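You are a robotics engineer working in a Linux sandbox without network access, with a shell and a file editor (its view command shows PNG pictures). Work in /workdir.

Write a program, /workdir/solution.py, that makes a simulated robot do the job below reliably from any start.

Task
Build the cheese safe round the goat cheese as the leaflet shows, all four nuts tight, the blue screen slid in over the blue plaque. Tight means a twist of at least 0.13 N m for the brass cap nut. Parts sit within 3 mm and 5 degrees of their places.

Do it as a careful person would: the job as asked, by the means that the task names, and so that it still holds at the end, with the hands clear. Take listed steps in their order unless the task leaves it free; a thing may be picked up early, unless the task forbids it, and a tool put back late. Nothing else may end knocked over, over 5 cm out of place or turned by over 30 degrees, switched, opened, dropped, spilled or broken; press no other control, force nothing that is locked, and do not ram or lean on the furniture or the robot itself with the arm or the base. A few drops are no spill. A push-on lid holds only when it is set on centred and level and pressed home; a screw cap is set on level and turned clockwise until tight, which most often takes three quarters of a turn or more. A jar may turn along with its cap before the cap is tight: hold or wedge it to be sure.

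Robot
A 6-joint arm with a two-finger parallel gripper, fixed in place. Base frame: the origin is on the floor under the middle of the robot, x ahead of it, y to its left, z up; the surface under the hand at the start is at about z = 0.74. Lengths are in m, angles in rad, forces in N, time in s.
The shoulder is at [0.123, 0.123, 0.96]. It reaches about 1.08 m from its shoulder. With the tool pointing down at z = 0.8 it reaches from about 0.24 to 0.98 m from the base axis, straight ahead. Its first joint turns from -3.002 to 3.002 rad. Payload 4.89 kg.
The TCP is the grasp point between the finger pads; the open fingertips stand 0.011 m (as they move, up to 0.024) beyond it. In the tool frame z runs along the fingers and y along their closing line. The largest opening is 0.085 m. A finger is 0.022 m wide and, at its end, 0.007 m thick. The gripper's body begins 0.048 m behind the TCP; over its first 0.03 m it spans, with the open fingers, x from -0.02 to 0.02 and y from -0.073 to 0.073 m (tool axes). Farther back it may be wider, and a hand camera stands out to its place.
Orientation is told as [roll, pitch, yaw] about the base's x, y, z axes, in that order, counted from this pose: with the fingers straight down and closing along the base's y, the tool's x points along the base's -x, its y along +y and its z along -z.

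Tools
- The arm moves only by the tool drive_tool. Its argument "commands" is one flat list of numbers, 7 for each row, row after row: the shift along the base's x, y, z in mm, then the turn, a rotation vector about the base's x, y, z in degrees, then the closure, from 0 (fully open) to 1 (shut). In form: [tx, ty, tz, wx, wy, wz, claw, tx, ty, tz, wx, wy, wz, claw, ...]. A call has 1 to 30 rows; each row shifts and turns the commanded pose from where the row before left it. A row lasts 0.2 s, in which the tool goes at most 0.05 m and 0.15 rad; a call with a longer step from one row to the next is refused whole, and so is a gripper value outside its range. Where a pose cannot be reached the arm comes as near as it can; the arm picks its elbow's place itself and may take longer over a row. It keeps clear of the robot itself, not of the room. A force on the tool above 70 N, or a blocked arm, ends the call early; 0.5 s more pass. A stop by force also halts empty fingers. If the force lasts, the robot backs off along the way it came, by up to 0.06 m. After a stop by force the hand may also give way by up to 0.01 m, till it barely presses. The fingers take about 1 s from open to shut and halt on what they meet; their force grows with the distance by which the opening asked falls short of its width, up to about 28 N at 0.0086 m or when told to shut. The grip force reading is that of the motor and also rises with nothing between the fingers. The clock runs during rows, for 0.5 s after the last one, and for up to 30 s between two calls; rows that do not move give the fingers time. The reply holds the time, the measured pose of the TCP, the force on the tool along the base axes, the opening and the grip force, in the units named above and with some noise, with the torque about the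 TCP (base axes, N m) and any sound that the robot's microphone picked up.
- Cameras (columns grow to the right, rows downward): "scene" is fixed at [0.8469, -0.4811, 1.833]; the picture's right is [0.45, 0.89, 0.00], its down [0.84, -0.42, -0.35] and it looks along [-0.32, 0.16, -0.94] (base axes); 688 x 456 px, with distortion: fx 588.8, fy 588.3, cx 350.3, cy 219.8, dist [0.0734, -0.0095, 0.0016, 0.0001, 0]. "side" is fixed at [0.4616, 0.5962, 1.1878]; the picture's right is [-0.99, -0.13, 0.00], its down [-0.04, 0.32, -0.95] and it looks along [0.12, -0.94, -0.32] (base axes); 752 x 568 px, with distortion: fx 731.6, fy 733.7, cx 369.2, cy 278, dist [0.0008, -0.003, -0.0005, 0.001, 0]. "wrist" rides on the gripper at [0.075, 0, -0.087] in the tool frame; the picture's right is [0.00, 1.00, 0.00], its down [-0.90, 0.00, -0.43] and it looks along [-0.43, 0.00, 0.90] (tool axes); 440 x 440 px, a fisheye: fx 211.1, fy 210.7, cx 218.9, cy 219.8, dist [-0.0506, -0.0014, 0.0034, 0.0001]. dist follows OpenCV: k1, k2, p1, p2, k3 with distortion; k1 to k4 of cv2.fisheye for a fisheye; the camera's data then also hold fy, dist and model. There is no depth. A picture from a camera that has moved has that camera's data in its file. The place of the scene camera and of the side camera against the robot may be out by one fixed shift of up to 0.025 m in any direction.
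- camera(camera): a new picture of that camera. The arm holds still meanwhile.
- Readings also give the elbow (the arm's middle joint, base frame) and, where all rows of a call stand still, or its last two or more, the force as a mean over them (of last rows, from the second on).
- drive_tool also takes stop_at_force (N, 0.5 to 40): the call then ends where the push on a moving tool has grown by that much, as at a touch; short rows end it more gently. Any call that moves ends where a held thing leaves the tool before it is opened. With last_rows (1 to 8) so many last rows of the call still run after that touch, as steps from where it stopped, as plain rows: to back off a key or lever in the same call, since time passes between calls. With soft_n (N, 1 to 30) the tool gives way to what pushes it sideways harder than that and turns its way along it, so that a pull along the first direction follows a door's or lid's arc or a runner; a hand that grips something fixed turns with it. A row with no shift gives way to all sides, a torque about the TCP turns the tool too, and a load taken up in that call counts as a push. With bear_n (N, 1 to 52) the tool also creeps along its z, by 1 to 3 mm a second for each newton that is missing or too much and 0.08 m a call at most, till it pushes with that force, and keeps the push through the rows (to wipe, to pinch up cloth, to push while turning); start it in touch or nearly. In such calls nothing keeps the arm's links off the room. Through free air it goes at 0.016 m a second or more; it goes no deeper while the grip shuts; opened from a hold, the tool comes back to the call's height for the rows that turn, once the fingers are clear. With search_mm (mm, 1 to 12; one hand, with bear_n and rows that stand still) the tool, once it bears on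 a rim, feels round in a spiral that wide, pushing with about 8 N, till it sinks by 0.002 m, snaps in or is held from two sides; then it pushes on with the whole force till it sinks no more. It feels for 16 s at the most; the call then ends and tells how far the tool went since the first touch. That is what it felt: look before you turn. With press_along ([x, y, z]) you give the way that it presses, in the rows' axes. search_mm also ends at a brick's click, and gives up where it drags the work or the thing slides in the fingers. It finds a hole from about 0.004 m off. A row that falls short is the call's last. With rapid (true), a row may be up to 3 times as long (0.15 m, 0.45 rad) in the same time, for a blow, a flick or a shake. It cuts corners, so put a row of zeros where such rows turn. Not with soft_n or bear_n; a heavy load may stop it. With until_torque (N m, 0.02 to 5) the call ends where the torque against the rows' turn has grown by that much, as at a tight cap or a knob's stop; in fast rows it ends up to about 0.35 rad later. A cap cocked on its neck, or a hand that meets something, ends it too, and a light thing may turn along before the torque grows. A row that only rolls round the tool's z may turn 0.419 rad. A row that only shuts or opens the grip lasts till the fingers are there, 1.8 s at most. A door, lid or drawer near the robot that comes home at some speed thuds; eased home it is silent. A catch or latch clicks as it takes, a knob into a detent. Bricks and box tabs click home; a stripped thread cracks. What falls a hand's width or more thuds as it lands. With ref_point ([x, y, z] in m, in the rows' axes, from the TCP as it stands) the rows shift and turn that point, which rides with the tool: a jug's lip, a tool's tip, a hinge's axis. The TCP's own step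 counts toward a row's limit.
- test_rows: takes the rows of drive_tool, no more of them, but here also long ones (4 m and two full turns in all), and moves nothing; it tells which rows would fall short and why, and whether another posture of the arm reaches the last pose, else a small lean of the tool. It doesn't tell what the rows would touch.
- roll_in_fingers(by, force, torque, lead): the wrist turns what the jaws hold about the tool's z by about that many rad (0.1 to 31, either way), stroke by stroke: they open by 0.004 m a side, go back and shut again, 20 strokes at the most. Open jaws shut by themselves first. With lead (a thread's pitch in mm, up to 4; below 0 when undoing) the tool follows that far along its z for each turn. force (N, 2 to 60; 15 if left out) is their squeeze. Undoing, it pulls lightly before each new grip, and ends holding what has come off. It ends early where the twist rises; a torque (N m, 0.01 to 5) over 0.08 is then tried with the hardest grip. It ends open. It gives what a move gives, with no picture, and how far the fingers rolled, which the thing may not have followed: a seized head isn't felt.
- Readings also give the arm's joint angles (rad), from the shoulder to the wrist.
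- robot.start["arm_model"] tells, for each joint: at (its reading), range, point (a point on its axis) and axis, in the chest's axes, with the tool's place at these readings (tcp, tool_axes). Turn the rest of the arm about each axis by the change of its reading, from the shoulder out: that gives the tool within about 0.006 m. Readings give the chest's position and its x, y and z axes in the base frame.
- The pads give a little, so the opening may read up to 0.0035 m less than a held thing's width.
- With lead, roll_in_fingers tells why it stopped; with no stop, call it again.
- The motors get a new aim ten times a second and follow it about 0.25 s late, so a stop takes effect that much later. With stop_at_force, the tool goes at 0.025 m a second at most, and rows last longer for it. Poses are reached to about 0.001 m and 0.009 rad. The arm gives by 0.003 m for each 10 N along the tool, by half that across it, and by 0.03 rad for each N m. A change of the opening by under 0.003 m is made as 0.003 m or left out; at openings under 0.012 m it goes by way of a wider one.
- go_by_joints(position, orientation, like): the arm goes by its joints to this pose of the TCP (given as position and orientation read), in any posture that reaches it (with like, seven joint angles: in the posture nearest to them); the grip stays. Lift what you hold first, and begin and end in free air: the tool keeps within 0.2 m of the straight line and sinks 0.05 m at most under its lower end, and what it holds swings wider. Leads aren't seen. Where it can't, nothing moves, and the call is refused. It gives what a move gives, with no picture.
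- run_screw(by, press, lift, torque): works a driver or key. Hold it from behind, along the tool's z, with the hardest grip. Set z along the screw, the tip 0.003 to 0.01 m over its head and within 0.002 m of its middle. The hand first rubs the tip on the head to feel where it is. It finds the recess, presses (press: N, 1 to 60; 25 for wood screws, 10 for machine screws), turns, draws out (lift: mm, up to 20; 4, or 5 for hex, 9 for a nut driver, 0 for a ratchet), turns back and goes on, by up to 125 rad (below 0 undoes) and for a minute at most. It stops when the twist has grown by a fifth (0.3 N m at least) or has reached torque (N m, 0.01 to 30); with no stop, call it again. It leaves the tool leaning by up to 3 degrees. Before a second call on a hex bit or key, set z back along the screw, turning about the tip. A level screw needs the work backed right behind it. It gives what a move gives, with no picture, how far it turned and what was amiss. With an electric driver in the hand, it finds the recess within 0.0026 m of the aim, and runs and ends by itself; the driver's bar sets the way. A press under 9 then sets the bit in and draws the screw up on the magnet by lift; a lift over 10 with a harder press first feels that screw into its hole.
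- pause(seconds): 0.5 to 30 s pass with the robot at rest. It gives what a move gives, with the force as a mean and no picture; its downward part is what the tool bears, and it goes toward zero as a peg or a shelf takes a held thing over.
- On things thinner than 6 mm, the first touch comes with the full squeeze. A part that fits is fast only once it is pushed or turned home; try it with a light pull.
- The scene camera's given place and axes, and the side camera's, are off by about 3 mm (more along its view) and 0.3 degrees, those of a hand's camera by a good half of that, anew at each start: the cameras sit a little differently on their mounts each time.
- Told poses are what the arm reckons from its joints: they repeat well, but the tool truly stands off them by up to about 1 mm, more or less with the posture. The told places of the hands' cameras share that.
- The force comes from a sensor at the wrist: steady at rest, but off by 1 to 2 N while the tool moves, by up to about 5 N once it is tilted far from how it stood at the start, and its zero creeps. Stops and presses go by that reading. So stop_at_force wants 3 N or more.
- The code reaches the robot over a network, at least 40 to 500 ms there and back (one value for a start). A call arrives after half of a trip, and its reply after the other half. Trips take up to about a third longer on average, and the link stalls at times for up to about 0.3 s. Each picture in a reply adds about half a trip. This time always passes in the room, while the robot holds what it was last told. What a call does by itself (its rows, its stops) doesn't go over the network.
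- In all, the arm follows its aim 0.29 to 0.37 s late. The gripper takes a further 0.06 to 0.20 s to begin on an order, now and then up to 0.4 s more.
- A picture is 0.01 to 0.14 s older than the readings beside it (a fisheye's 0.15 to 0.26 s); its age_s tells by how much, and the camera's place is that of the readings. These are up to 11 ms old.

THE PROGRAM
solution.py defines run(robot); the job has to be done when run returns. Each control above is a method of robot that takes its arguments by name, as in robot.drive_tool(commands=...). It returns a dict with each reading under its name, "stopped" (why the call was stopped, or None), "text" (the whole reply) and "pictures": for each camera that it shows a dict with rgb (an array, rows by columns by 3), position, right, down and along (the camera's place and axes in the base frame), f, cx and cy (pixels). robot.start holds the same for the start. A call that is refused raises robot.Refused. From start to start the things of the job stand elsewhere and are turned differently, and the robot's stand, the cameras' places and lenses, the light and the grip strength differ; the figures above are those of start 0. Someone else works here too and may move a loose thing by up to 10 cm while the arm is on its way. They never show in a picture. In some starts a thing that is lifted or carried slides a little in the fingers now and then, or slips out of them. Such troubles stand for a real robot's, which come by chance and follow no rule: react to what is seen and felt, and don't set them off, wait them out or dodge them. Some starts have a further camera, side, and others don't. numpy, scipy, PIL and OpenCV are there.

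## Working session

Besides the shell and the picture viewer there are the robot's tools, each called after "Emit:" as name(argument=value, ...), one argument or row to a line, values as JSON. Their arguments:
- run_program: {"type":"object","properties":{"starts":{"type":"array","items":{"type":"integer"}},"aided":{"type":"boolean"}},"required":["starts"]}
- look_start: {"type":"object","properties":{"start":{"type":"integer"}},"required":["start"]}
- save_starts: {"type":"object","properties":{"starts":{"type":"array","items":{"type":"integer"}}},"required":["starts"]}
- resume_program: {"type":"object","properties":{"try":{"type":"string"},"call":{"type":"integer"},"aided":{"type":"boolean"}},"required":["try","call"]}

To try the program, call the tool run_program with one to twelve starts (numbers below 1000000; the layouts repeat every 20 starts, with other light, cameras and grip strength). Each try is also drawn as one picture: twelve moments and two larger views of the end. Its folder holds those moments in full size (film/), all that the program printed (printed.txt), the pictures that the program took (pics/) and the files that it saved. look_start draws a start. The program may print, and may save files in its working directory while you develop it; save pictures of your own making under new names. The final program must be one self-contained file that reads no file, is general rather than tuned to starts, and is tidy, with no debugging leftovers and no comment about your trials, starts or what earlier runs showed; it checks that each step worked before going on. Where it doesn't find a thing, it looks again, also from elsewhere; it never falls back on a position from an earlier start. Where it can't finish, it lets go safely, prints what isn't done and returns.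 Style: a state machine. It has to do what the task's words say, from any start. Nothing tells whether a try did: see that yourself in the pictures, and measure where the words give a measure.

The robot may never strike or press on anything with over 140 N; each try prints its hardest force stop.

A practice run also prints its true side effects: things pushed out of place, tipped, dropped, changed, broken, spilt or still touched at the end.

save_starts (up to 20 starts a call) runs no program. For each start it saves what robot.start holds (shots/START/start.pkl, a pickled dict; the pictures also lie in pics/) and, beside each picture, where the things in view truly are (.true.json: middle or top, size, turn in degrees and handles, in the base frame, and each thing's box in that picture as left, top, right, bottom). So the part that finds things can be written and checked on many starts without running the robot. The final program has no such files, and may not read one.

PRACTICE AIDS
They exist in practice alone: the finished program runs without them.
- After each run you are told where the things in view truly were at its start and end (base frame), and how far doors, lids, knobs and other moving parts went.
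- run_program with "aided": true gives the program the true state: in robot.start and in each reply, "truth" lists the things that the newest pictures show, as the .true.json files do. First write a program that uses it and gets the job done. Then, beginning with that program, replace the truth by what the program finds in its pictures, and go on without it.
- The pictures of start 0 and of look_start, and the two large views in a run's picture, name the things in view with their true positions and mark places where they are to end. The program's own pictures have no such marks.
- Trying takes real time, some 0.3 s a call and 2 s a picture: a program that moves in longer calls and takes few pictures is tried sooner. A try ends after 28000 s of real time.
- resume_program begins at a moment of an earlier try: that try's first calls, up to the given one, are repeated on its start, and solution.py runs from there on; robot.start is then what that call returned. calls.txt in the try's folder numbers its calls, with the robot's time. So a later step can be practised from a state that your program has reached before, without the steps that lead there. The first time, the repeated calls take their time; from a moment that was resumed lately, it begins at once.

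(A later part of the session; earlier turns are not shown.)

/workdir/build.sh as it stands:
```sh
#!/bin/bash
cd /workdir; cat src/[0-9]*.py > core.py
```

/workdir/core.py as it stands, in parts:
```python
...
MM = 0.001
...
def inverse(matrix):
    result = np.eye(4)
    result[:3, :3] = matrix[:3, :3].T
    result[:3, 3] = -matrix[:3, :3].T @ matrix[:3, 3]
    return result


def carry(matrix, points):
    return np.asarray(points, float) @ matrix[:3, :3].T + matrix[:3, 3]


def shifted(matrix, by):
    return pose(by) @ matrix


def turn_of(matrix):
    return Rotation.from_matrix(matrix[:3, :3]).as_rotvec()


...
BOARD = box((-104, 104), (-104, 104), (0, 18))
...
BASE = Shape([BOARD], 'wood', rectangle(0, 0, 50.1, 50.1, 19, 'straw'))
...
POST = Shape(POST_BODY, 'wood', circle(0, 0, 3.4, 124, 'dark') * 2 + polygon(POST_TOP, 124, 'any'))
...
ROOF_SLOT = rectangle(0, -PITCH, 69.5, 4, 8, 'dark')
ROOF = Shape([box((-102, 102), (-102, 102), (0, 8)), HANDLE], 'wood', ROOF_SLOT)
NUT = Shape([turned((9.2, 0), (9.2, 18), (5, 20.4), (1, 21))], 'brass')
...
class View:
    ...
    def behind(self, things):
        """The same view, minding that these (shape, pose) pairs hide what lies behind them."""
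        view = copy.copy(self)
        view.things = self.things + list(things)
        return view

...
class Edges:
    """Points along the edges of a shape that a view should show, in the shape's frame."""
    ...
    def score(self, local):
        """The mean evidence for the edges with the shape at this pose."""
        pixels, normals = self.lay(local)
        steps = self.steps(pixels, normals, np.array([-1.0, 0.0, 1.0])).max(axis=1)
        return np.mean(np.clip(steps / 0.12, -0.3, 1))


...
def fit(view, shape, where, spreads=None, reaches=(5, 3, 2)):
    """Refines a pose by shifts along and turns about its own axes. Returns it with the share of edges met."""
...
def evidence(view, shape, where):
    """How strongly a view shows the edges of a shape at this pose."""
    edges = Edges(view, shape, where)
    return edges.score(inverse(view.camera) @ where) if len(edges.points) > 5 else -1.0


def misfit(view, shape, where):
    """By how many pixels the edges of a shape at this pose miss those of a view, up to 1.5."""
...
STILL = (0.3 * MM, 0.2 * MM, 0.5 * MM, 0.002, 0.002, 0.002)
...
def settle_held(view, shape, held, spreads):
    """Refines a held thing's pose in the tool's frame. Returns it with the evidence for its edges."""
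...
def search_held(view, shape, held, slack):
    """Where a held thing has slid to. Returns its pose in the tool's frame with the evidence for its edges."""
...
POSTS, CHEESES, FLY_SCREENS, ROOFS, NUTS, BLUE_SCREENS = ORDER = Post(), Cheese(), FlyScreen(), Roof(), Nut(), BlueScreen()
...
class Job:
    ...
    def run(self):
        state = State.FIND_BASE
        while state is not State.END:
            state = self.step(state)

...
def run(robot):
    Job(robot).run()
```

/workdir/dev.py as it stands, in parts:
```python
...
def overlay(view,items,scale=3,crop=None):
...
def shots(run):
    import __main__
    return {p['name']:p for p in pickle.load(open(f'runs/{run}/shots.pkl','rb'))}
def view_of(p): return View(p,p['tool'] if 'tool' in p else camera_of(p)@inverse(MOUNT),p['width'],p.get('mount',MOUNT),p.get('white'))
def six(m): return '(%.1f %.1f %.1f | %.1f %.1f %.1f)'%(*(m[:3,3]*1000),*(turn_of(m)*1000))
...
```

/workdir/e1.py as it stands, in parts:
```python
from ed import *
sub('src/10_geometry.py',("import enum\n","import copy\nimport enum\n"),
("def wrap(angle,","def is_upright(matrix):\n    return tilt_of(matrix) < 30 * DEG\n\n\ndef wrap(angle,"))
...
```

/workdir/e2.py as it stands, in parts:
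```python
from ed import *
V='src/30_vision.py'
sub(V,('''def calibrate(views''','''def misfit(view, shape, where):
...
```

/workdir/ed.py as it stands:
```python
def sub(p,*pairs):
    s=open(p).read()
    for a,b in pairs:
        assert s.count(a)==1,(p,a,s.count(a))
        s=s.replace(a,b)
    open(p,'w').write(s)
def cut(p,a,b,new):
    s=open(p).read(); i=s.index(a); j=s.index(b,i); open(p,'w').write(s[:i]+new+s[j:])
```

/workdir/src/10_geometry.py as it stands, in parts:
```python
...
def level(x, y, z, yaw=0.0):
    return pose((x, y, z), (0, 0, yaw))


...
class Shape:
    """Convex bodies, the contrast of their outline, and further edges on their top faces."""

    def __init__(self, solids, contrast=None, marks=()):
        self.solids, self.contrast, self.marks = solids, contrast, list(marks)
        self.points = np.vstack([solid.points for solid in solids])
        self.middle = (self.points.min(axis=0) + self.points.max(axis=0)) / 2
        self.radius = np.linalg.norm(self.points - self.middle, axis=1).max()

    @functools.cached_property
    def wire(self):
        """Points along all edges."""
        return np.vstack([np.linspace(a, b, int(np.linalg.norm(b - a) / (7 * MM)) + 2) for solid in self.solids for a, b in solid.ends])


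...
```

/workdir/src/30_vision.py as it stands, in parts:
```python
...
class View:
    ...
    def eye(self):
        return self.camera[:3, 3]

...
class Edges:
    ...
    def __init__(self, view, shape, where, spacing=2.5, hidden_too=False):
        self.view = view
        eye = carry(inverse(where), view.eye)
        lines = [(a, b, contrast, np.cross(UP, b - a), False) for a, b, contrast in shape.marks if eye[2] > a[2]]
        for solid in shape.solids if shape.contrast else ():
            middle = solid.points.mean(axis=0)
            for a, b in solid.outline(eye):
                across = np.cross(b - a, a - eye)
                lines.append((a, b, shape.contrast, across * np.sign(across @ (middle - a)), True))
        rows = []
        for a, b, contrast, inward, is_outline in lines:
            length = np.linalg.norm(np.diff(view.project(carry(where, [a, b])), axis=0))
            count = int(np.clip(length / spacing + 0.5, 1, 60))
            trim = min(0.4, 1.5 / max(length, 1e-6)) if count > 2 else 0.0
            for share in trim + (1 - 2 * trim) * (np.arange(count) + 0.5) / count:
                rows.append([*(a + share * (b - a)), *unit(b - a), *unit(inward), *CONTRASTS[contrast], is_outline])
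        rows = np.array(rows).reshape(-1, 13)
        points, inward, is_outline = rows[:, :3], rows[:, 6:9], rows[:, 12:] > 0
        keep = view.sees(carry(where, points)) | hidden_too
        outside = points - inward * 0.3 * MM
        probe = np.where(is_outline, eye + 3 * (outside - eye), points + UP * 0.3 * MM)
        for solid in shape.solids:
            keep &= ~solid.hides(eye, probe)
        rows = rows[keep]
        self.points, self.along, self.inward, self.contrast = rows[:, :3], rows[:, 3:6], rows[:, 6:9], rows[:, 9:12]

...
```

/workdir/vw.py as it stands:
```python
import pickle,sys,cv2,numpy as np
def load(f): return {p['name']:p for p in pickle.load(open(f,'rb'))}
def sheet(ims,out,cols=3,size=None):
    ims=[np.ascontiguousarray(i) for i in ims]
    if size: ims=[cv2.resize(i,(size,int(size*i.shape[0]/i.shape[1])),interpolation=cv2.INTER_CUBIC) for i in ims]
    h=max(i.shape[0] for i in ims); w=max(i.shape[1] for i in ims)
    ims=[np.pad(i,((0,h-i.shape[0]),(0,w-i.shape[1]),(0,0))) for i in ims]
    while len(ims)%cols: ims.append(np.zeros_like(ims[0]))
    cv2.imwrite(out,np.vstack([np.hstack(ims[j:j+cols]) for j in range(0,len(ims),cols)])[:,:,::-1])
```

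View /workdir/v/a.png

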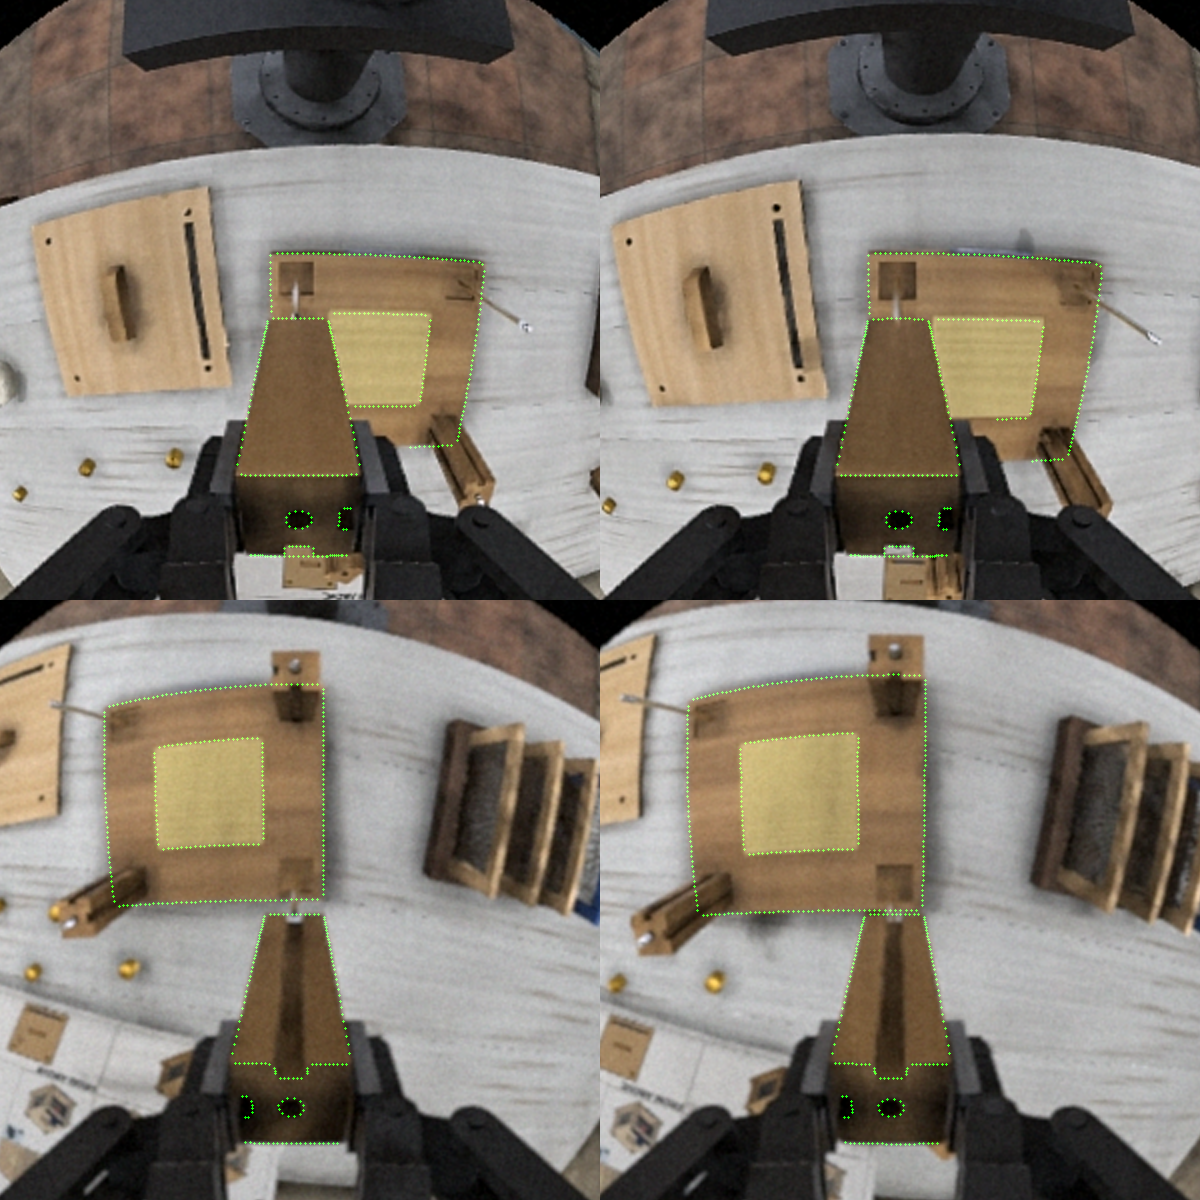

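```bash
cd /workdir && cat > l4.py <<'E'
from dev import *
S=shots('022_start23'); p=S['54']; v=view_of(p); nxt=S['57']
things=[(POST,v.tool@nxt['held'])]+[(POST,p['base']@s) for s in p['fitted'][0].values()]
vb=v.behind(things)
a=overlay(vb,[(BASE,p['base'])],4)[560:1060,780:1300]; b=overlay(vb,[(BASE,nxt['base'])],4)[560:1060,780:1300]
sheet([a,b],'v/a.png',2,620)
for reaches in ((4,3,2),(3,2),(2,),(1.5,)):
    w,sh=fit(vb,BASE,p['base'],(3*MM,3*MM,0.5*MM,1e-6,1e-6,0.03),reaches); print(reaches,six(inverse(p['base'])@w),sh,evidence(vb,BASE,w),misfit(vb,BASE,w))
E
python3 l4.py
```

```text
(4, 3, 2) (0.0 3.2 0.0 | -0.0 0.0 4.2) 0.8226950354609929 0.731957794841925 0.7637298010556566
(3, 2) (0.0 3.1 0.0 | -0.0 0.0 4.2) 0.8297872340425532 0.7321591335035041 0.753458758392509
(2,) (0.1 3.0 0.0 | -0.0 0.0 4.5) 0.8439716312056738 0.7335781932056576 0.7315703162495828
(1.5,) (-0.1 1.7 -0.0 | -0.0 0.0 8.1) 0.8321678321678322 0.7367068762333963 0.6478866929610068
```

View /workdir/v/a.png

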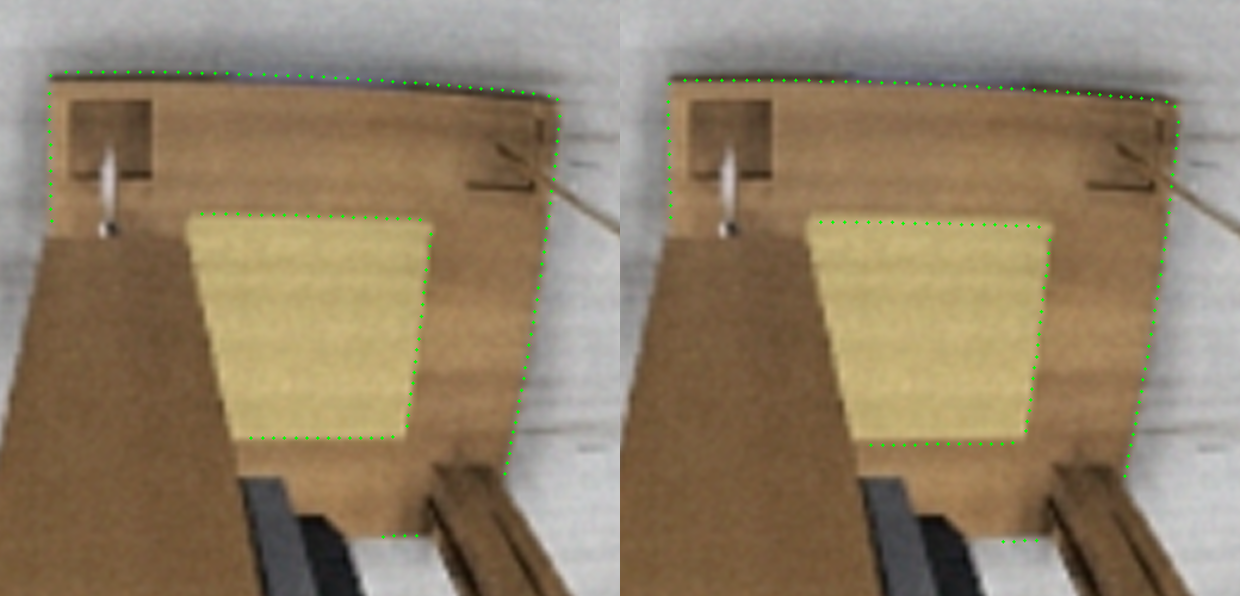

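```bash
cd /workdir && python3 - <<'E'
from ed import *
sub('src/10_geometry.py',('''    """Convex bodies, the contrast of their outline, and further edges on their top faces."""

    def __init__(self, solids, contrast=None, marks=()):
        self.solids, self.contrast, self.marks = solids, contrast, list(marks)''','''    """Convex bodies, the contrast of their outline from some height (mm) up, and further edges on their top faces."""

    def __init__(self, solids, contrast=None, marks=(), outline_from=-1):
        self.solids, self.contrast, self.marks, self.outline_from = solids, contrast, list(marks), outline_from * MM'''))
sub('src/30_vision.py',('''                lines.append((a, b, shape.contrast, across * np.sign(across @ (middle - a)), True))''','''                if min(a[2], b[2]) > shape.outline_from:
                    lines.append((a, b, shape.contrast, across * np.sign(across @ (middle - a)), True))'''))
E
./build.sh; cat > t1.py <<'E'
from dev import *
import glob,os,collections
from multiprocessing import Pool
TOP=Shape([BOARD],'wood',BASE.marks,17); TOP2=Shape([BOARD],'wood',BASE.marks*2,17)
RTOP=Shape(ROOF.solids[:1],'wood',ROOF_SLOT,7)
def one(run):
    S=shots(run[5:]); out=[]
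    for n,p in S.items():
        st,_,pn=p['tag'].partition(':')
        if st not in('ALIGN','VERIFY') or 'fitted' not in p or pn=='roof': continue
        b=[x for x in p['read'].get('truth',[]) if x['name']=='cheese safe base']
        part=[q for q in ORDER if q.name==pn][0]; v=view_of(p); roof=p['fitted'][3].get(0)
        if not b: continue
        things=[(q.shape,p['base']@s) for q,f in zip(ORDER,p['fitted']) for s in f.values() if q is not ROOFS]
        things.append((part.shape,v.tool@p['held'] if p['held'] is not None else p['base']@p['seat']))
        vb=v.behind(things); row=[]
        for sh in ((BASE,TOP,TOP2) if roof is None else (ROOF,Shape(ROOF.solids[:1],'wood',ROOF_SLOT),RTOP)):
            seat=np.eye(4) if roof is None else roof
            w,s=fit(vb,sh,p['base']@seat@level(0.001,-0.001,0),(3*MM,3*MM,0.5*MM,1e-6,1e-6,0.03),(4,3,2)); w=w@inverse(seat)
            row.append([*((np.array(b[0]['centre'][:2])-w[:2,3])*1000),s])
        out.append((run,n,st+':'+pn,np.array(row)))
    med=np.median([o[3][0,:2] for o in out],axis=0) if out else 0
    for o in out: o[3][:,:2]-=med
    return out
R=sum(Pool(8).map(one,sorted(glob.glob('runs/020*')+glob.glob('runs/022*'))),[])
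G=collections.defaultdict(list)
for r in R: G[r[2]].append(r[3])
for k,a in G.items():
    a=np.array(a); e=np.linalg.norm(a[:,:,:2],axis=2)
    print(k,len(a),*['| rms %.2f p95 %.2f max %.2f share min %.2f'%(np.sqrt((e[:,i]**2).mean()),np.percentile(e[:,i],95),e[:,i].max(),a[:,i,2].min()) for i in range(3)])
E
nproc; python3 t1.py
```

```text
2
ALIGN:post 144 | rms 1.02 p95 2.01 max 2.91 share min 0.78 | rms 0.59 p95 1.05 max 1.59 share min 0.90 | rms 0.60 p95 1.13 max 1.62 share min 0.91
VERIFY:post 71 | rms 0.52 p95 0.83 max 2.50 share min 0.93 | rms 0.52 p95 0.83 max 2.50 share min 0.93 | rms 0.52 p95 0.84 max 2.47 share min 0.94
ALIGN:cheese 37 | rms 0.37 p95 0.69 max 0.70 share min 0.83 | rms 0.37 p95 0.69 max 0.70 share min 0.83 | rms 0.37 p95 0.69 max 0.73 share min 0.78
VERIFY:cheese 22 | rms 0.33 p95 0.63 max 0.68 share min 0.91 | rms 0.33 p95 0.63 max 0.68 share min 0.91 | rms 0.33 p95 0.64 max 0.69 share min 0.87
ALIGN:fly screen 62 | rms 0.49 p95 0.86 max 1.00 share min 0.84 | rms 0.54 p95 0.93 max 1.45 share min 0.78 | rms 0.54 p95 1.02 max 1.26 share min 0.73
VERIFY:fly screen 20 | rms 0.50 p95 0.80 max 1.46 share min 0.84 | rms 0.50 p95 0.80 max 1.46 share min 0.84 | rms 0.50 p95 0.74 max 1.46 share min 0.82
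ALIGN:nut 45 | rms 1.50 p95 2.80 max 4.67 share min 0.52 | rms 1.50 p95 2.80 max 4.67 share min 0.52 | rms 1.49 p95 2.73 max 4.83 share min 0.59
VERIFY:nut 18 | rms 0.68 p95 1.17 max 1.70 share min 0.84 | rms 0.68 p95 1.17 max 1.70 share min 0.84 | rms 0.68 p95 1.17 max 1.70 share min 0.84
ALIGN:blue screen 4 | rms 0.95 p95 1.34 max 1.34 share min 0.98 | rms 0.95 p95 1.34 max 1.34 share min 0.98 | rms 0.95 p95 1.34 max 1.34 share min 0.98
VERIFY:blue screen 2 | rms 0.94 p95 1.18 max 1.21 share min 0.97 | rms 0.94 p95 1.18 max 1.21 share min 0.97 | rms 0.94 p95 1.18 max 1.21 share min 0.97
```

```bash
cd /workdir && cat > t2.py <<'E'
from dev import *
import glob,os
def along(view,shape,held,slack):
    local=inverse(view.camera)@view.tool; edges=Edges(view,shape,view.tool@held,hidden_too=True)
    opts=[shifted(held,-view.tool[2,:3]*d) for d in np.arange(-0.016,slack,0.001)]
    sc=[edges.score(local@o) for o in opts]
    return settle_held(view,shape,opts[int(np.argmax(sc))],(0.2*MM,0.2*MM,2*MM,0.002,0.002,0.002))
for run in sorted(glob.glob('runs/019*')+glob.glob('runs/020*')+glob.glob('runs/022*')):
    S=shots(run[5:]); prev=None
    for n,p in S.items():
        if not p['tag'].endswith('post') or p.get('held') is None: prev=None; continue
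        v=view_of(p); g=p['gripped'] if p.get('gripped') is not None else p['held']; sh=POSTS.seen_held
        a,sa=settle_held(v,sh,g,STILL); b,sb=along(v,sh,g,0.033)
        t=[x for x in p['read'].get('truth',[]) if x['name']=='grooved post']
        c0=carry(v.tool@g,POST.middle); x=min(t,key=lambda x:np.linalg.norm(x['centre']-c0)); e=v.tool[:3,:3].T@(x['centre']-c0)*1000
        dz=(b@inverse(g))[2,3]*1000
        if abs(dz)>1.2 or abs(e[2])>2.2 or sa<0.7:
            c,sc=search_held(v,sh,g,0.033)
            print(run[5:],n,p['tag'][:3],'true',e.round(1),'still %.2f'%sa,'along %.2f %.1f'%(sb,dz),'free %.2f'%sc,'ctr',((carry(c,POST.middle)-carry(g,POST.middle))*1000).round(1),'%.0f'%(turn_of(c@inverse(g))[1]*1000))
E
python3 t2.py | head -60
```

```text
019_start0 65 INS true [ 0.6 -1.   0.2] still 0.66 along 0.66 -0.4 free 0.68 ctr [ 1.  -0.2 -0.3] 24
019_start0 109 ALI true [ 0.5 -1.1  3.5] still 0.66 along 0.93 2.6 free 0.93 ctr [-0.4 -0.   3. ] 3
019_start0 112 ALI true [ 1.  -0.5  3.1] still 0.71 along 0.91 2.5 free 0.91 ctr [-0.3  0.1  2.9] 3
019_start0 118 INS true [ 0.7 -0.7  2.8] still 0.71 along 0.75 2.3 free 0.75 ctr [-0.1 -0.   2.5] 1
019_start1 140 INS true [ 1.1  0.  -0.3] still 0.69 along 0.69 -0.2 free 0.70 ctr [ 1.5 -0.2 -0.7] 19
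019_start3 47 ALI true [ 0.2 -1.2  4.2] still 0.50 along 0.87 4.5 free 0.87 ctr [-0.9 -0.1  5.1] -5
019_start3 50 ALI true [-0.2 -1.   4. ] still 0.55 along 0.79 4.6 free 0.80 ctr [-1.3 -0.1  5.4] -7
020_start11 80 INS true [0.3 0.4 0.9] still 0.68 along 0.68 0.0 free 0.69 ctr [ 2.6 -0.2 -1.5] 17
020_start5 70 INS true [ 0.2 -0.2 -0.5] still 0.68 along 0.68 -0.4 free 0.68 ctr [ 0.7 -0.1 -0.4] 18
022_start13 73 INS true [1.3 1.  0.3] still 0.63 along 0.64 -1.1 free 0.68 ctr [ 1.9  0.4 -0.7] 50
022_start13 80 INS true [ 0.6  0.4 -0.3] still 0.64 along 0.63 -1.9 free 0.63 ctr [-1.9  0.3  0.9] 5
022_start13 111 INS true [1.5 0.3 0.5] still 0.70 along 0.70 -0.0 free 0.70 ctr [0.  0.  0.6] 17
022_start13 143 INS true [0.5 0.8 0.5] still 0.60 along 0.60 -0.1 free 0.62 ctr [0.1 0.3 0.8] 26
022_start15 43 INS true [1.4 0.  0.5] still 0.64 along 0.64 0.3 free 0.48 ctr [ 3.8 -1.1  2.6] 173
022_start16 31 ALI true [0.8 0.2 1.4] still 0.53 along 0.86 4.1 free 0.86 ctr [-0.7 -0.2  4.8] 1
022_start16 34 ALI true [ 1.  -0.   1.3] still 0.55 along 0.85 4.1 free 0.85 ctr [ 0.8 -0.1  4.3] 18
022_start16 51 LIF true [ 0.6  0.8 -2.8] still 0.90 along 0.89 -0.0 free 0.91 ctr [-0.4 -0.1  0.5] 3
022_start16 78 ALI true [ 0.8  0.7 -2.5] still 0.88 along 0.88 0.1 free 0.88 ctr [-0.3 -0.   0.4] 2
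022_start16 81 INS true [ 0.6  0.6 -2.3] still 0.89 along 0.89 0.1 free 0.90 ctr [-0.2 -0.   0.5] 6
022_start16 87 INS true [ 1.1  0.2 -2.5] still 0.75 along 0.75 0.1 free 0.75 ctr [ 1.9 -0.4 -0.5] 26
022_start16 106 ALI true [ 0.7  0.2 -2.5] still 0.87 along 0.87 -0.2 free 0.88 ctr [-0.3 -0.3  0.5] 8
022_start16 109 ALI true [ 0.8 -0.6 -3.3] still 0.88 along 0.88 -0.3 free 0.89 ctr [-0.2 -0.2  0.4] 8
022_start16 117 INS true [ 1.4  0.4 -2.9] still 0.70 along 0.70 -0.3 free 0.71 ctr [ 2.  -0.6 -0.9] 25
022_start17 58 INS true [-0.1 -0.  -0.9] still 0.61 along 0.61 -0.2 free 0.61 ctr [ 1.  -0.1  0.1] 28
022_start17 98 ALI true [-0.4  0.2  1.4] still 0.85 along 0.85 1.8 free 0.86 ctr [-1.5 -0.   3.7] 12
022_start17 101 ALI true [-0.5  0.5  2.2] still 0.87 along 0.87 1.7 free 0.86 ctr [-1.8 -0.1  3.7] 10
022_start17 104 INS true [-0.8  0.6  1.9] still 0.87 along 0.86 1.7 free 0.87 ctr [-1.6 -0.1  3.6] 10
022_start17 116 INS true [ 1.  -0.4 -3.7] still 0.49 along 0.78 -5.8 free 0.85 ctr [-0.2 -0.1 -1.9] 59
022_start17 123 INS true [ 0.7 -0.1 -7.6] still 0.48 along 0.83 -8.7 free 0.84 ctr [-0.7  0.2 -5.8] 38
022_start17 129 PAR true [  0.5   0.5 -11.7] still 0.54 along 0.82 -13.0 free 0.56 ctr [-1.2  0.5  6.2] -47
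022_start17 158 INS true [ 0.  -0.4 -1. ] still 0.66 along 0.66 -0.4 free 0.55 ctr [-0.9  0.4  3.9] 33
022_start18 81 ALI true [-0.3 -0.3  2.2] still 0.88 along 0.86 2.5 free 0.87 ctr [-1.2 -0.   4.1] 12
022_start18 84 ALI true [-0.2 -0.9  2.8] still 0.86 along 0.86 2.5 free 0.88 ctr [-1.3 -0.   4.2] 12
022_start19 94 INS true [ 0.5  0.4 -0.5] still 0.64 along 0.64 -0.3 free 0.65 ctr [-0.8  0.   0.6] 3
022_start23 67 INS true [ 0.7  0.3 -2.6] still 0.57 along 0.92 -3.2 free 0.93 ctr [-0.2  0.4 -1.6] 24
```

```bash
cd /workdir && cat > t3.py <<'E'
from dev import *
import glob
ims=[]
for run in sorted(glob.glob('runs/020*')):
    S=shots(run[5:]); row=[]
    for n,p in S.items():
        if p['tag'] not in('ALIGN:nut','VERIFY:nut'): continue
        b=[x for x in p['read'].get('truth',[]) if x['name']=='slotted roof board']; v=view_of(p); roof=p['fitted'][3].get(0)
        things=[(q.shape,p['base']@s) for q,f in zip(ORDER,p['fitted']) for s in f.values() if q is not ROOFS]
        things.append((NUT,v.tool@p['gripped'] if p['held'] is not None else p['base']@p['seat']))
        vb=v.behind(things); w,s=fit(vb,ROOF,p['base']@roof,(3*MM,3*MM,0.5*MM,1e-6,1e-6,0.03),(4,3,2))
        e=(np.array(b[0]['centre'][:2])-w[:2,3])*1000
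        row.append('%s%s %.2f %.1f,%.1f'%(p['tag'][0],n,s,*e))
        if np.linalg.norm(e)>2.4 and len(ims)<6: ims.append(overlay(vb,[(ROOF,w)],2)); print(run,n)
    print(run[9:],' | '.join(row))
sheet(ims,'v/a.png',3,440)
E
python3 t3.py
```

```text
start10 A283 0.86 -1.2,0.7 | A286 0.80 -0.6,0.1 | V297 0.90 -0.2,-0.6 | A308 0.83 -0.3,-0.7 | A311 0.79 -0.9,-0.7 | V323 0.92 -0.0,-0.1 | A334 0.85 -0.3,-0.4 | A337 0.78 -0.9,-0.4 | V348 0.89 -0.4,0.3 | A359 0.84 -2.4,0.1
start11 A262 0.86 0.0,-0.4 | A265 0.84 0.3,-0.6 | V275 0.99 0.3,0.5 | A286 0.74 0.5,0.7
runs/020_start4 341
runs/020_start4 367
runs/020_start4 370Traceback (most recent call last):
  File "/workdir/t3.py", line 8, in <module>
    b=[x for x in p['read'].get('truth',[]) if x['name']=='slotted roof board']; v=view_of(p); roof=p['fitted'][3].get(0)
                                                                                                    ~^^^^^^^^^^
KeyError: 'fitted'
```

View /workdir/v/a.png

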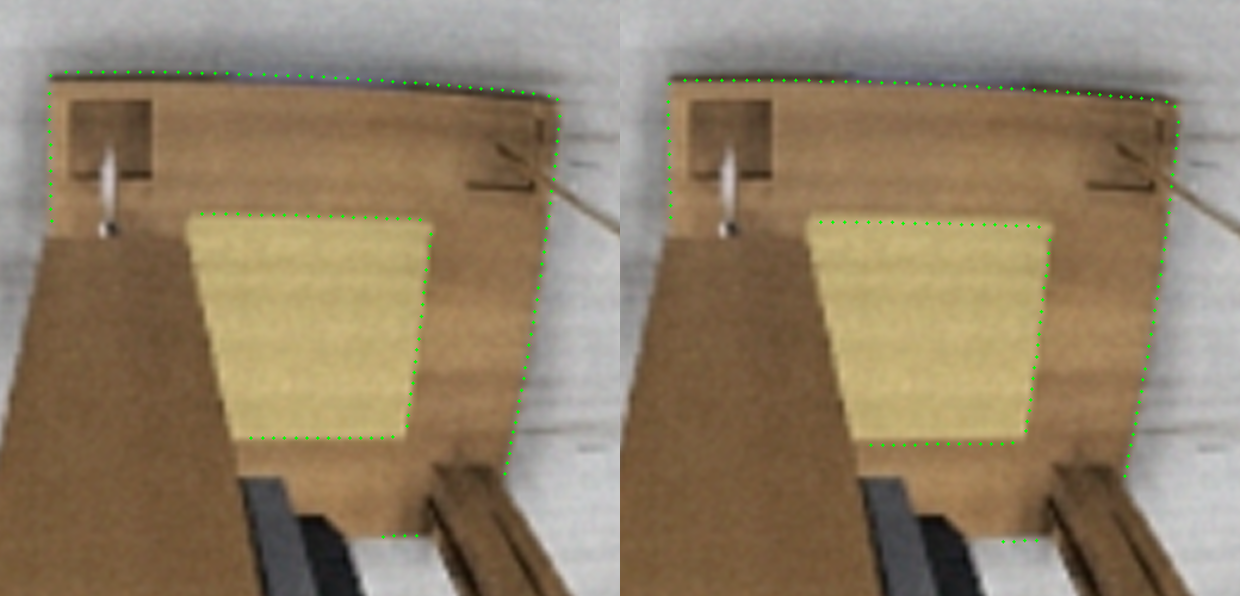

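```bash
cd /workdir && wc -l src/*.py && cat src/10_geometry.py src/20_parts.py
```

```text
  181 src/10_geometry.py
   68 src/20_parts.py
  345 src/30_vision.py
  236 src/40_detect.py
  218 src/50_arm.py
  166 src/60_kinds.py
  574 src/70_job.py
 1788 total
import copy
import enum
import functools
import itertools

import cv2
import numpy as np
from scipy import ndimage
from scipy.spatial import ConvexHull
from scipy.spatial.transform import Rotation

MM = 0.001
DEG = np.pi / 180
QUARTER = np.pi / 2
UP = np.array([0.0, 0.0, 1.0])


# ---------------------------------------------------------------- rigid poses (4 x 4)

def pose(place=(0, 0, 0), turn=(0, 0, 0)):
    """The pose with this origin and this rotation vector."""
    matrix = np.eye(4)
    matrix[:3, :3] = cv2.Rodrigues(np.array(turn, float))[0]
    matrix[:3, 3] = place
    return matrix


def level(x, y, z, yaw=0.0):
    return pose((x, y, z), (0, 0, yaw))


def inverse(matrix):
    result = np.eye(4)
    result[:3, :3] = matrix[:3, :3].T
    result[:3, 3] = -matrix[:3, :3].T @ matrix[:3, 3]
    return result


def carry(matrix, points):
    return np.asarray(points, float) @ matrix[:3, :3].T + matrix[:3, 3]


def shifted(matrix, by):
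    return pose(by) @ matrix


def turn_of(matrix):
    return Rotation.from_matrix(matrix[:3, :3]).as_rotvec()


def yaw_of(matrix):
    """The heading of a pose's y axis less a quarter turn; holds for the tool pointing down too."""
    return np.arctan2(-matrix[0, 1], matrix[1, 1])


def tilt_of(matrix):
    return np.arccos(np.clip(matrix[2, 2], -1, 1))


def is_upright(matrix):
    return tilt_of(matrix) < 30 * DEG


def wrap(angle, period=2 * np.pi):
    return (angle + period / 2) % period - period / 2


def bearing(place):
    return np.arctan2(place[1], place[0])


def heading(angle):
    return np.array([np.cos(angle), np.sin(angle), 0.0])


def unit(vectors):
    return vectors / (np.linalg.norm(vectors, axis=-1, keepdims=True) + 1e-12)


def apart(a, b):
    """The distance of two poses in plan view."""
    return np.linalg.norm(a[:2, 3] - b[:2, 3])


DOWN = pose(turn=(0, np.pi, 0))


def tool_down(place, yaw):
    return level(*place, yaw) @ DOWN


# ---------------------------------------------------------------- shapes

class Solid:
    """A convex body: its bounding planes and its edges."""

    def __init__(self, points):
        self.points = np.asarray(points, float)
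        hull = ConvexHull(self.points)
        self.planes, face = np.unique(np.round(hull.equations, 7) + 0.0, axis=0, return_inverse=True)
        face = face.ravel()
        ends, sides = [], []
        for i, j in itertools.product(range(len(face)), range(3)):
            other = hull.neighbors[i, j]
            if other > i and face[i] != face[other]:
                ends.append(self.points[np.delete(hull.simplices[i], j)])
                sides.append((face[i], face[other]))
        self.ends, self.sides = np.array(ends), np.array(sides)

    def outline(self, eye):
        """The edges that bound the body as seen from the eye."""
        front = self.planes[:, :3] @ eye + self.planes[:, 3] > 0
        return self.ends[front[self.sides[:, 0]] != front[self.sides[:, 1]]]

    def hides(self, eye, points, grow=0.0):
        """Which of the lines from the eye to these points pass through the body."""
        start = self.planes[:, :3] @ eye + self.planes[:, 3] - grow
        slope = (points - eye) @ self.planes[:, :3].T
        cut = -start / np.where(np.abs(slope) < 1e-12, 1e-12, slope)
        enter = np.where(slope < 0, cut, 0).max(axis=1)
        leave = np.where(slope >= 0, cut, 1).min(axis=1)
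        return enter < np.minimum(leave, 1)

    def distance(self, points):
        """A lower bound of the points' distances from the body, negative inside."""
        return (points @ self.planes[:, :3].T + self.planes[:, 3]).max(axis=1)


def box(xs, ys, zs):
    """A box between these limits, in mm."""
    return Solid(np.array(list(itertools.product(xs, ys, zs))) * MM)


def turned(*rings, corners=16):
    """A body of revolution from (radius, height) pairs, in mm."""
    angles = np.arange(corners) * 2 * np.pi / corners
    return Solid(np.array([(r * np.cos(a), r * np.sin(a), z) for r, z in rings for a in angles]) * MM)


def polygon(corners, z, contrast):
    """Edges round a level patch whose corners run anticlockwise, in mm."""
    points = np.array([(x, y, z) for x, y in corners]) * MM
    return [(a, b, contrast) for a, b in zip(points, np.roll(points, -1, axis=0))]


def rectangle(x, y, half_x, half_y, z, contrast):
    signs = ((-1, -1), (1, -1), (1, 1), (-1, 1))
    return polygon([(x + i * half_x, y + j * half_y) for i, j in signs], z, contrast)


def circle(x, y, radius, z, contrast):
    angles = np.arange(12) * np.pi / 6
    return polygon(zip(x + 1.03 * radius * np.cos(angles), y + 1.03 * radius * np.sin(angles)), z, contrast)


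class Shape:
    """Convex bodies, the contrast of their outline from some height (mm) up, and further edges on their top faces."""

    def __init__(self, solids, contrast=None, marks=(), outline_from=-1):
        self.solids, self.contrast, self.marks, self.outline_from = solids, contrast, list(marks), outline_from * MM
        self.points = np.vstack([solid.points for solid in solids])
        self.middle = (self.points.min(axis=0) + self.points.max(axis=0)) / 2
        self.radius = np.linalg.norm(self.points - self.middle, axis=1).max()

    def wire(self):
        """Points along all edges."""
        return np.vstack([np.linspace(a, b, int(np.linalg.norm(b - a) / (7 * MM)) + 2) for solid in self.solids for a, b in solid.ends])


def gap(thing, others, enough=0.03):
    """The least distance from a (shape, pose) to any of the others, as far as it is under enough."""
    least = enough
    for other in others:
        if np.linalg.norm(carry(thing[1], thing[0].middle) - carry(other[1], other[0].middle)) < thing[0].radius + other[0].radius + least:
            for (shape, where), (against, there) in ((thing, other), (other, thing)):
                points = carry(inverse(there) @ where, shape.wire)
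                points = points[np.linalg.norm(points - against.middle, axis=1) < against.radius + enough]
                if len(points):
                    least = min(least, *(solid.distance(points).min() for solid in against.solids))
    return least

# ---------------------------------------------------------------- the kit (mm, each part from the middle of its underside)

TABLE = 0.74
PITCH = 80
CORNERS = ((-1, -1), (1, -1), (1, 1), (-1, 1))
RACK_SLOTS = (-57, -19, 19, 57)

BOARD = box((-104, 104), (-104, 104), (0, 18))
RODS = [box((i * PITCH - 2.5, i * PITCH + 2.5), (j * PITCH - 2.5, j * PITCH + 2.5), (18, 154)) for i, j in CORNERS]
BASE = Shape([BOARD], 'wood', rectangle(0, 0, 50.1, 50.1, 19, 'straw'))
BASE_WITH_RODS = Shape([BOARD] + RODS)

POST_TOP = ((-15, -15), (15, -15), (15, -4), (10.5, -4), (10.5, 4), (15, 4),
            (15, 15), (4, 15), (4, 10.5), (-4, 10.5), (-4, 15), (-15, 15))
POST_BODY = [box((-15, 15), (-15, 15), (0, 124))]
POST_OUTLINE = Shape(POST_BODY, 'wood')
POST_BLANK = Shape(POST_BODY, 'wood', circle(0, 0, 3.4, 124, 'dark') + rectangle(0, 0, 15, 15, 124, 'any'))
POST = Shape(POST_BODY, 'wood', circle(0, 0, 3.4, 124, 'dark') * 2 + polygon(POST_TOP, 124, 'any'))

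PANE = box((-68.5, 68.5), (-3, 3), (0, 119))
TAB = box((-24, 24), (-3, 3), (119, 158))
FLY_SCREEN = Shape([PANE], None, rectangle(0, 0, 68.5, 3, 119, 'wood'))
BLUE_SCREEN = Shape([PANE, TAB], None, rectangle(0, 0, 68.5, 3, 119, 'blue') + rectangle(0, 0, 14, 3, 158, 'blue')[::2])
RACK = Shape([box((-80, 80), (-75, 75), (0, 32))], 'dark')

HANDLE = Solid([(i * x * MM, j * 9 * MM, z * MM) for i, j in CORNERS for x, z in ((38, 8), (33, 31), (28, 35))])
ROOF_SLOT = rectangle(0, -PITCH, 69.5, 4, 8, 'dark')
ROOF = Shape([box((-102, 102), (-102, 102), (0, 8)), HANDLE], 'wood', ROOF_SLOT)

NUT = Shape([turned((9.2, 0), (9.2, 18), (5, 20.4), (1, 21))], 'brass')
CHEESE = Shape([turned((24, 0), (26.5, 4), (26.5, 29), (24, 32.5))], 'any')
LEAFLET = Shape([Solid([(x * MM, y * MM, z * MM) for x in (-212, 212) for y, z in ((-96, 0), (97, 0), (92, 266))])])


# ---------------------------------------------------------------- the hand (tool frame)

MOUNT = pose((0.0751, 0, -0.0872)) @ pose(turn=(0, -0.445, 0)) @ pose(turn=(0, 0, QUARTER))
WIDEST = 0.085


def fingertip(opening):
    """How far the fingertips stand beyond the TCP at this opening."""
    return -0.033 + np.sqrt(0.057 ** 2 - (opening / 2 - 0.006) ** 2)


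def gripper_shape(opening):
    return gripper_of(round(opening / MM))


@functools.cache
def gripper_of(millimetres):
    half, tip = millimetres / 2, fingertip(millimetres * MM) / MM

    def plate(side, half_x, outline):
        return Solid([(x * MM, side * y * MM, z * MM) for y, z in outline for x in (-half_x, half_x)])

    solids = [box((-20, 20), (-40, 40), (-100, -46))]
    for side in (-1, 1):
        solids += [
            plate(side, 11, [(half, tip), (half + 7, tip), (half + 13, tip - 7), (half + 13, tip - 42), (half, tip - 42)]),
            plate(side, 19.5, [(half + 1, tip - 38), (half + 13, tip - 38), (19, -70), (6, -70)]),
            plate(side, 14, [(half + 13, tip - 42), (half + 28, tip - 43), (61 + half / 3.5, -62 - half / 3),
                             (61 + half / 3.5, -95), (30, -95)])]
    return Shape(solids)


WRIST = Shape([turned((39, -98), (45, -240), corners=10), box((-55, -30), (-17, 17), (-125, -80)), box((38, 97), (-14, 14), (-125, -81))])
```

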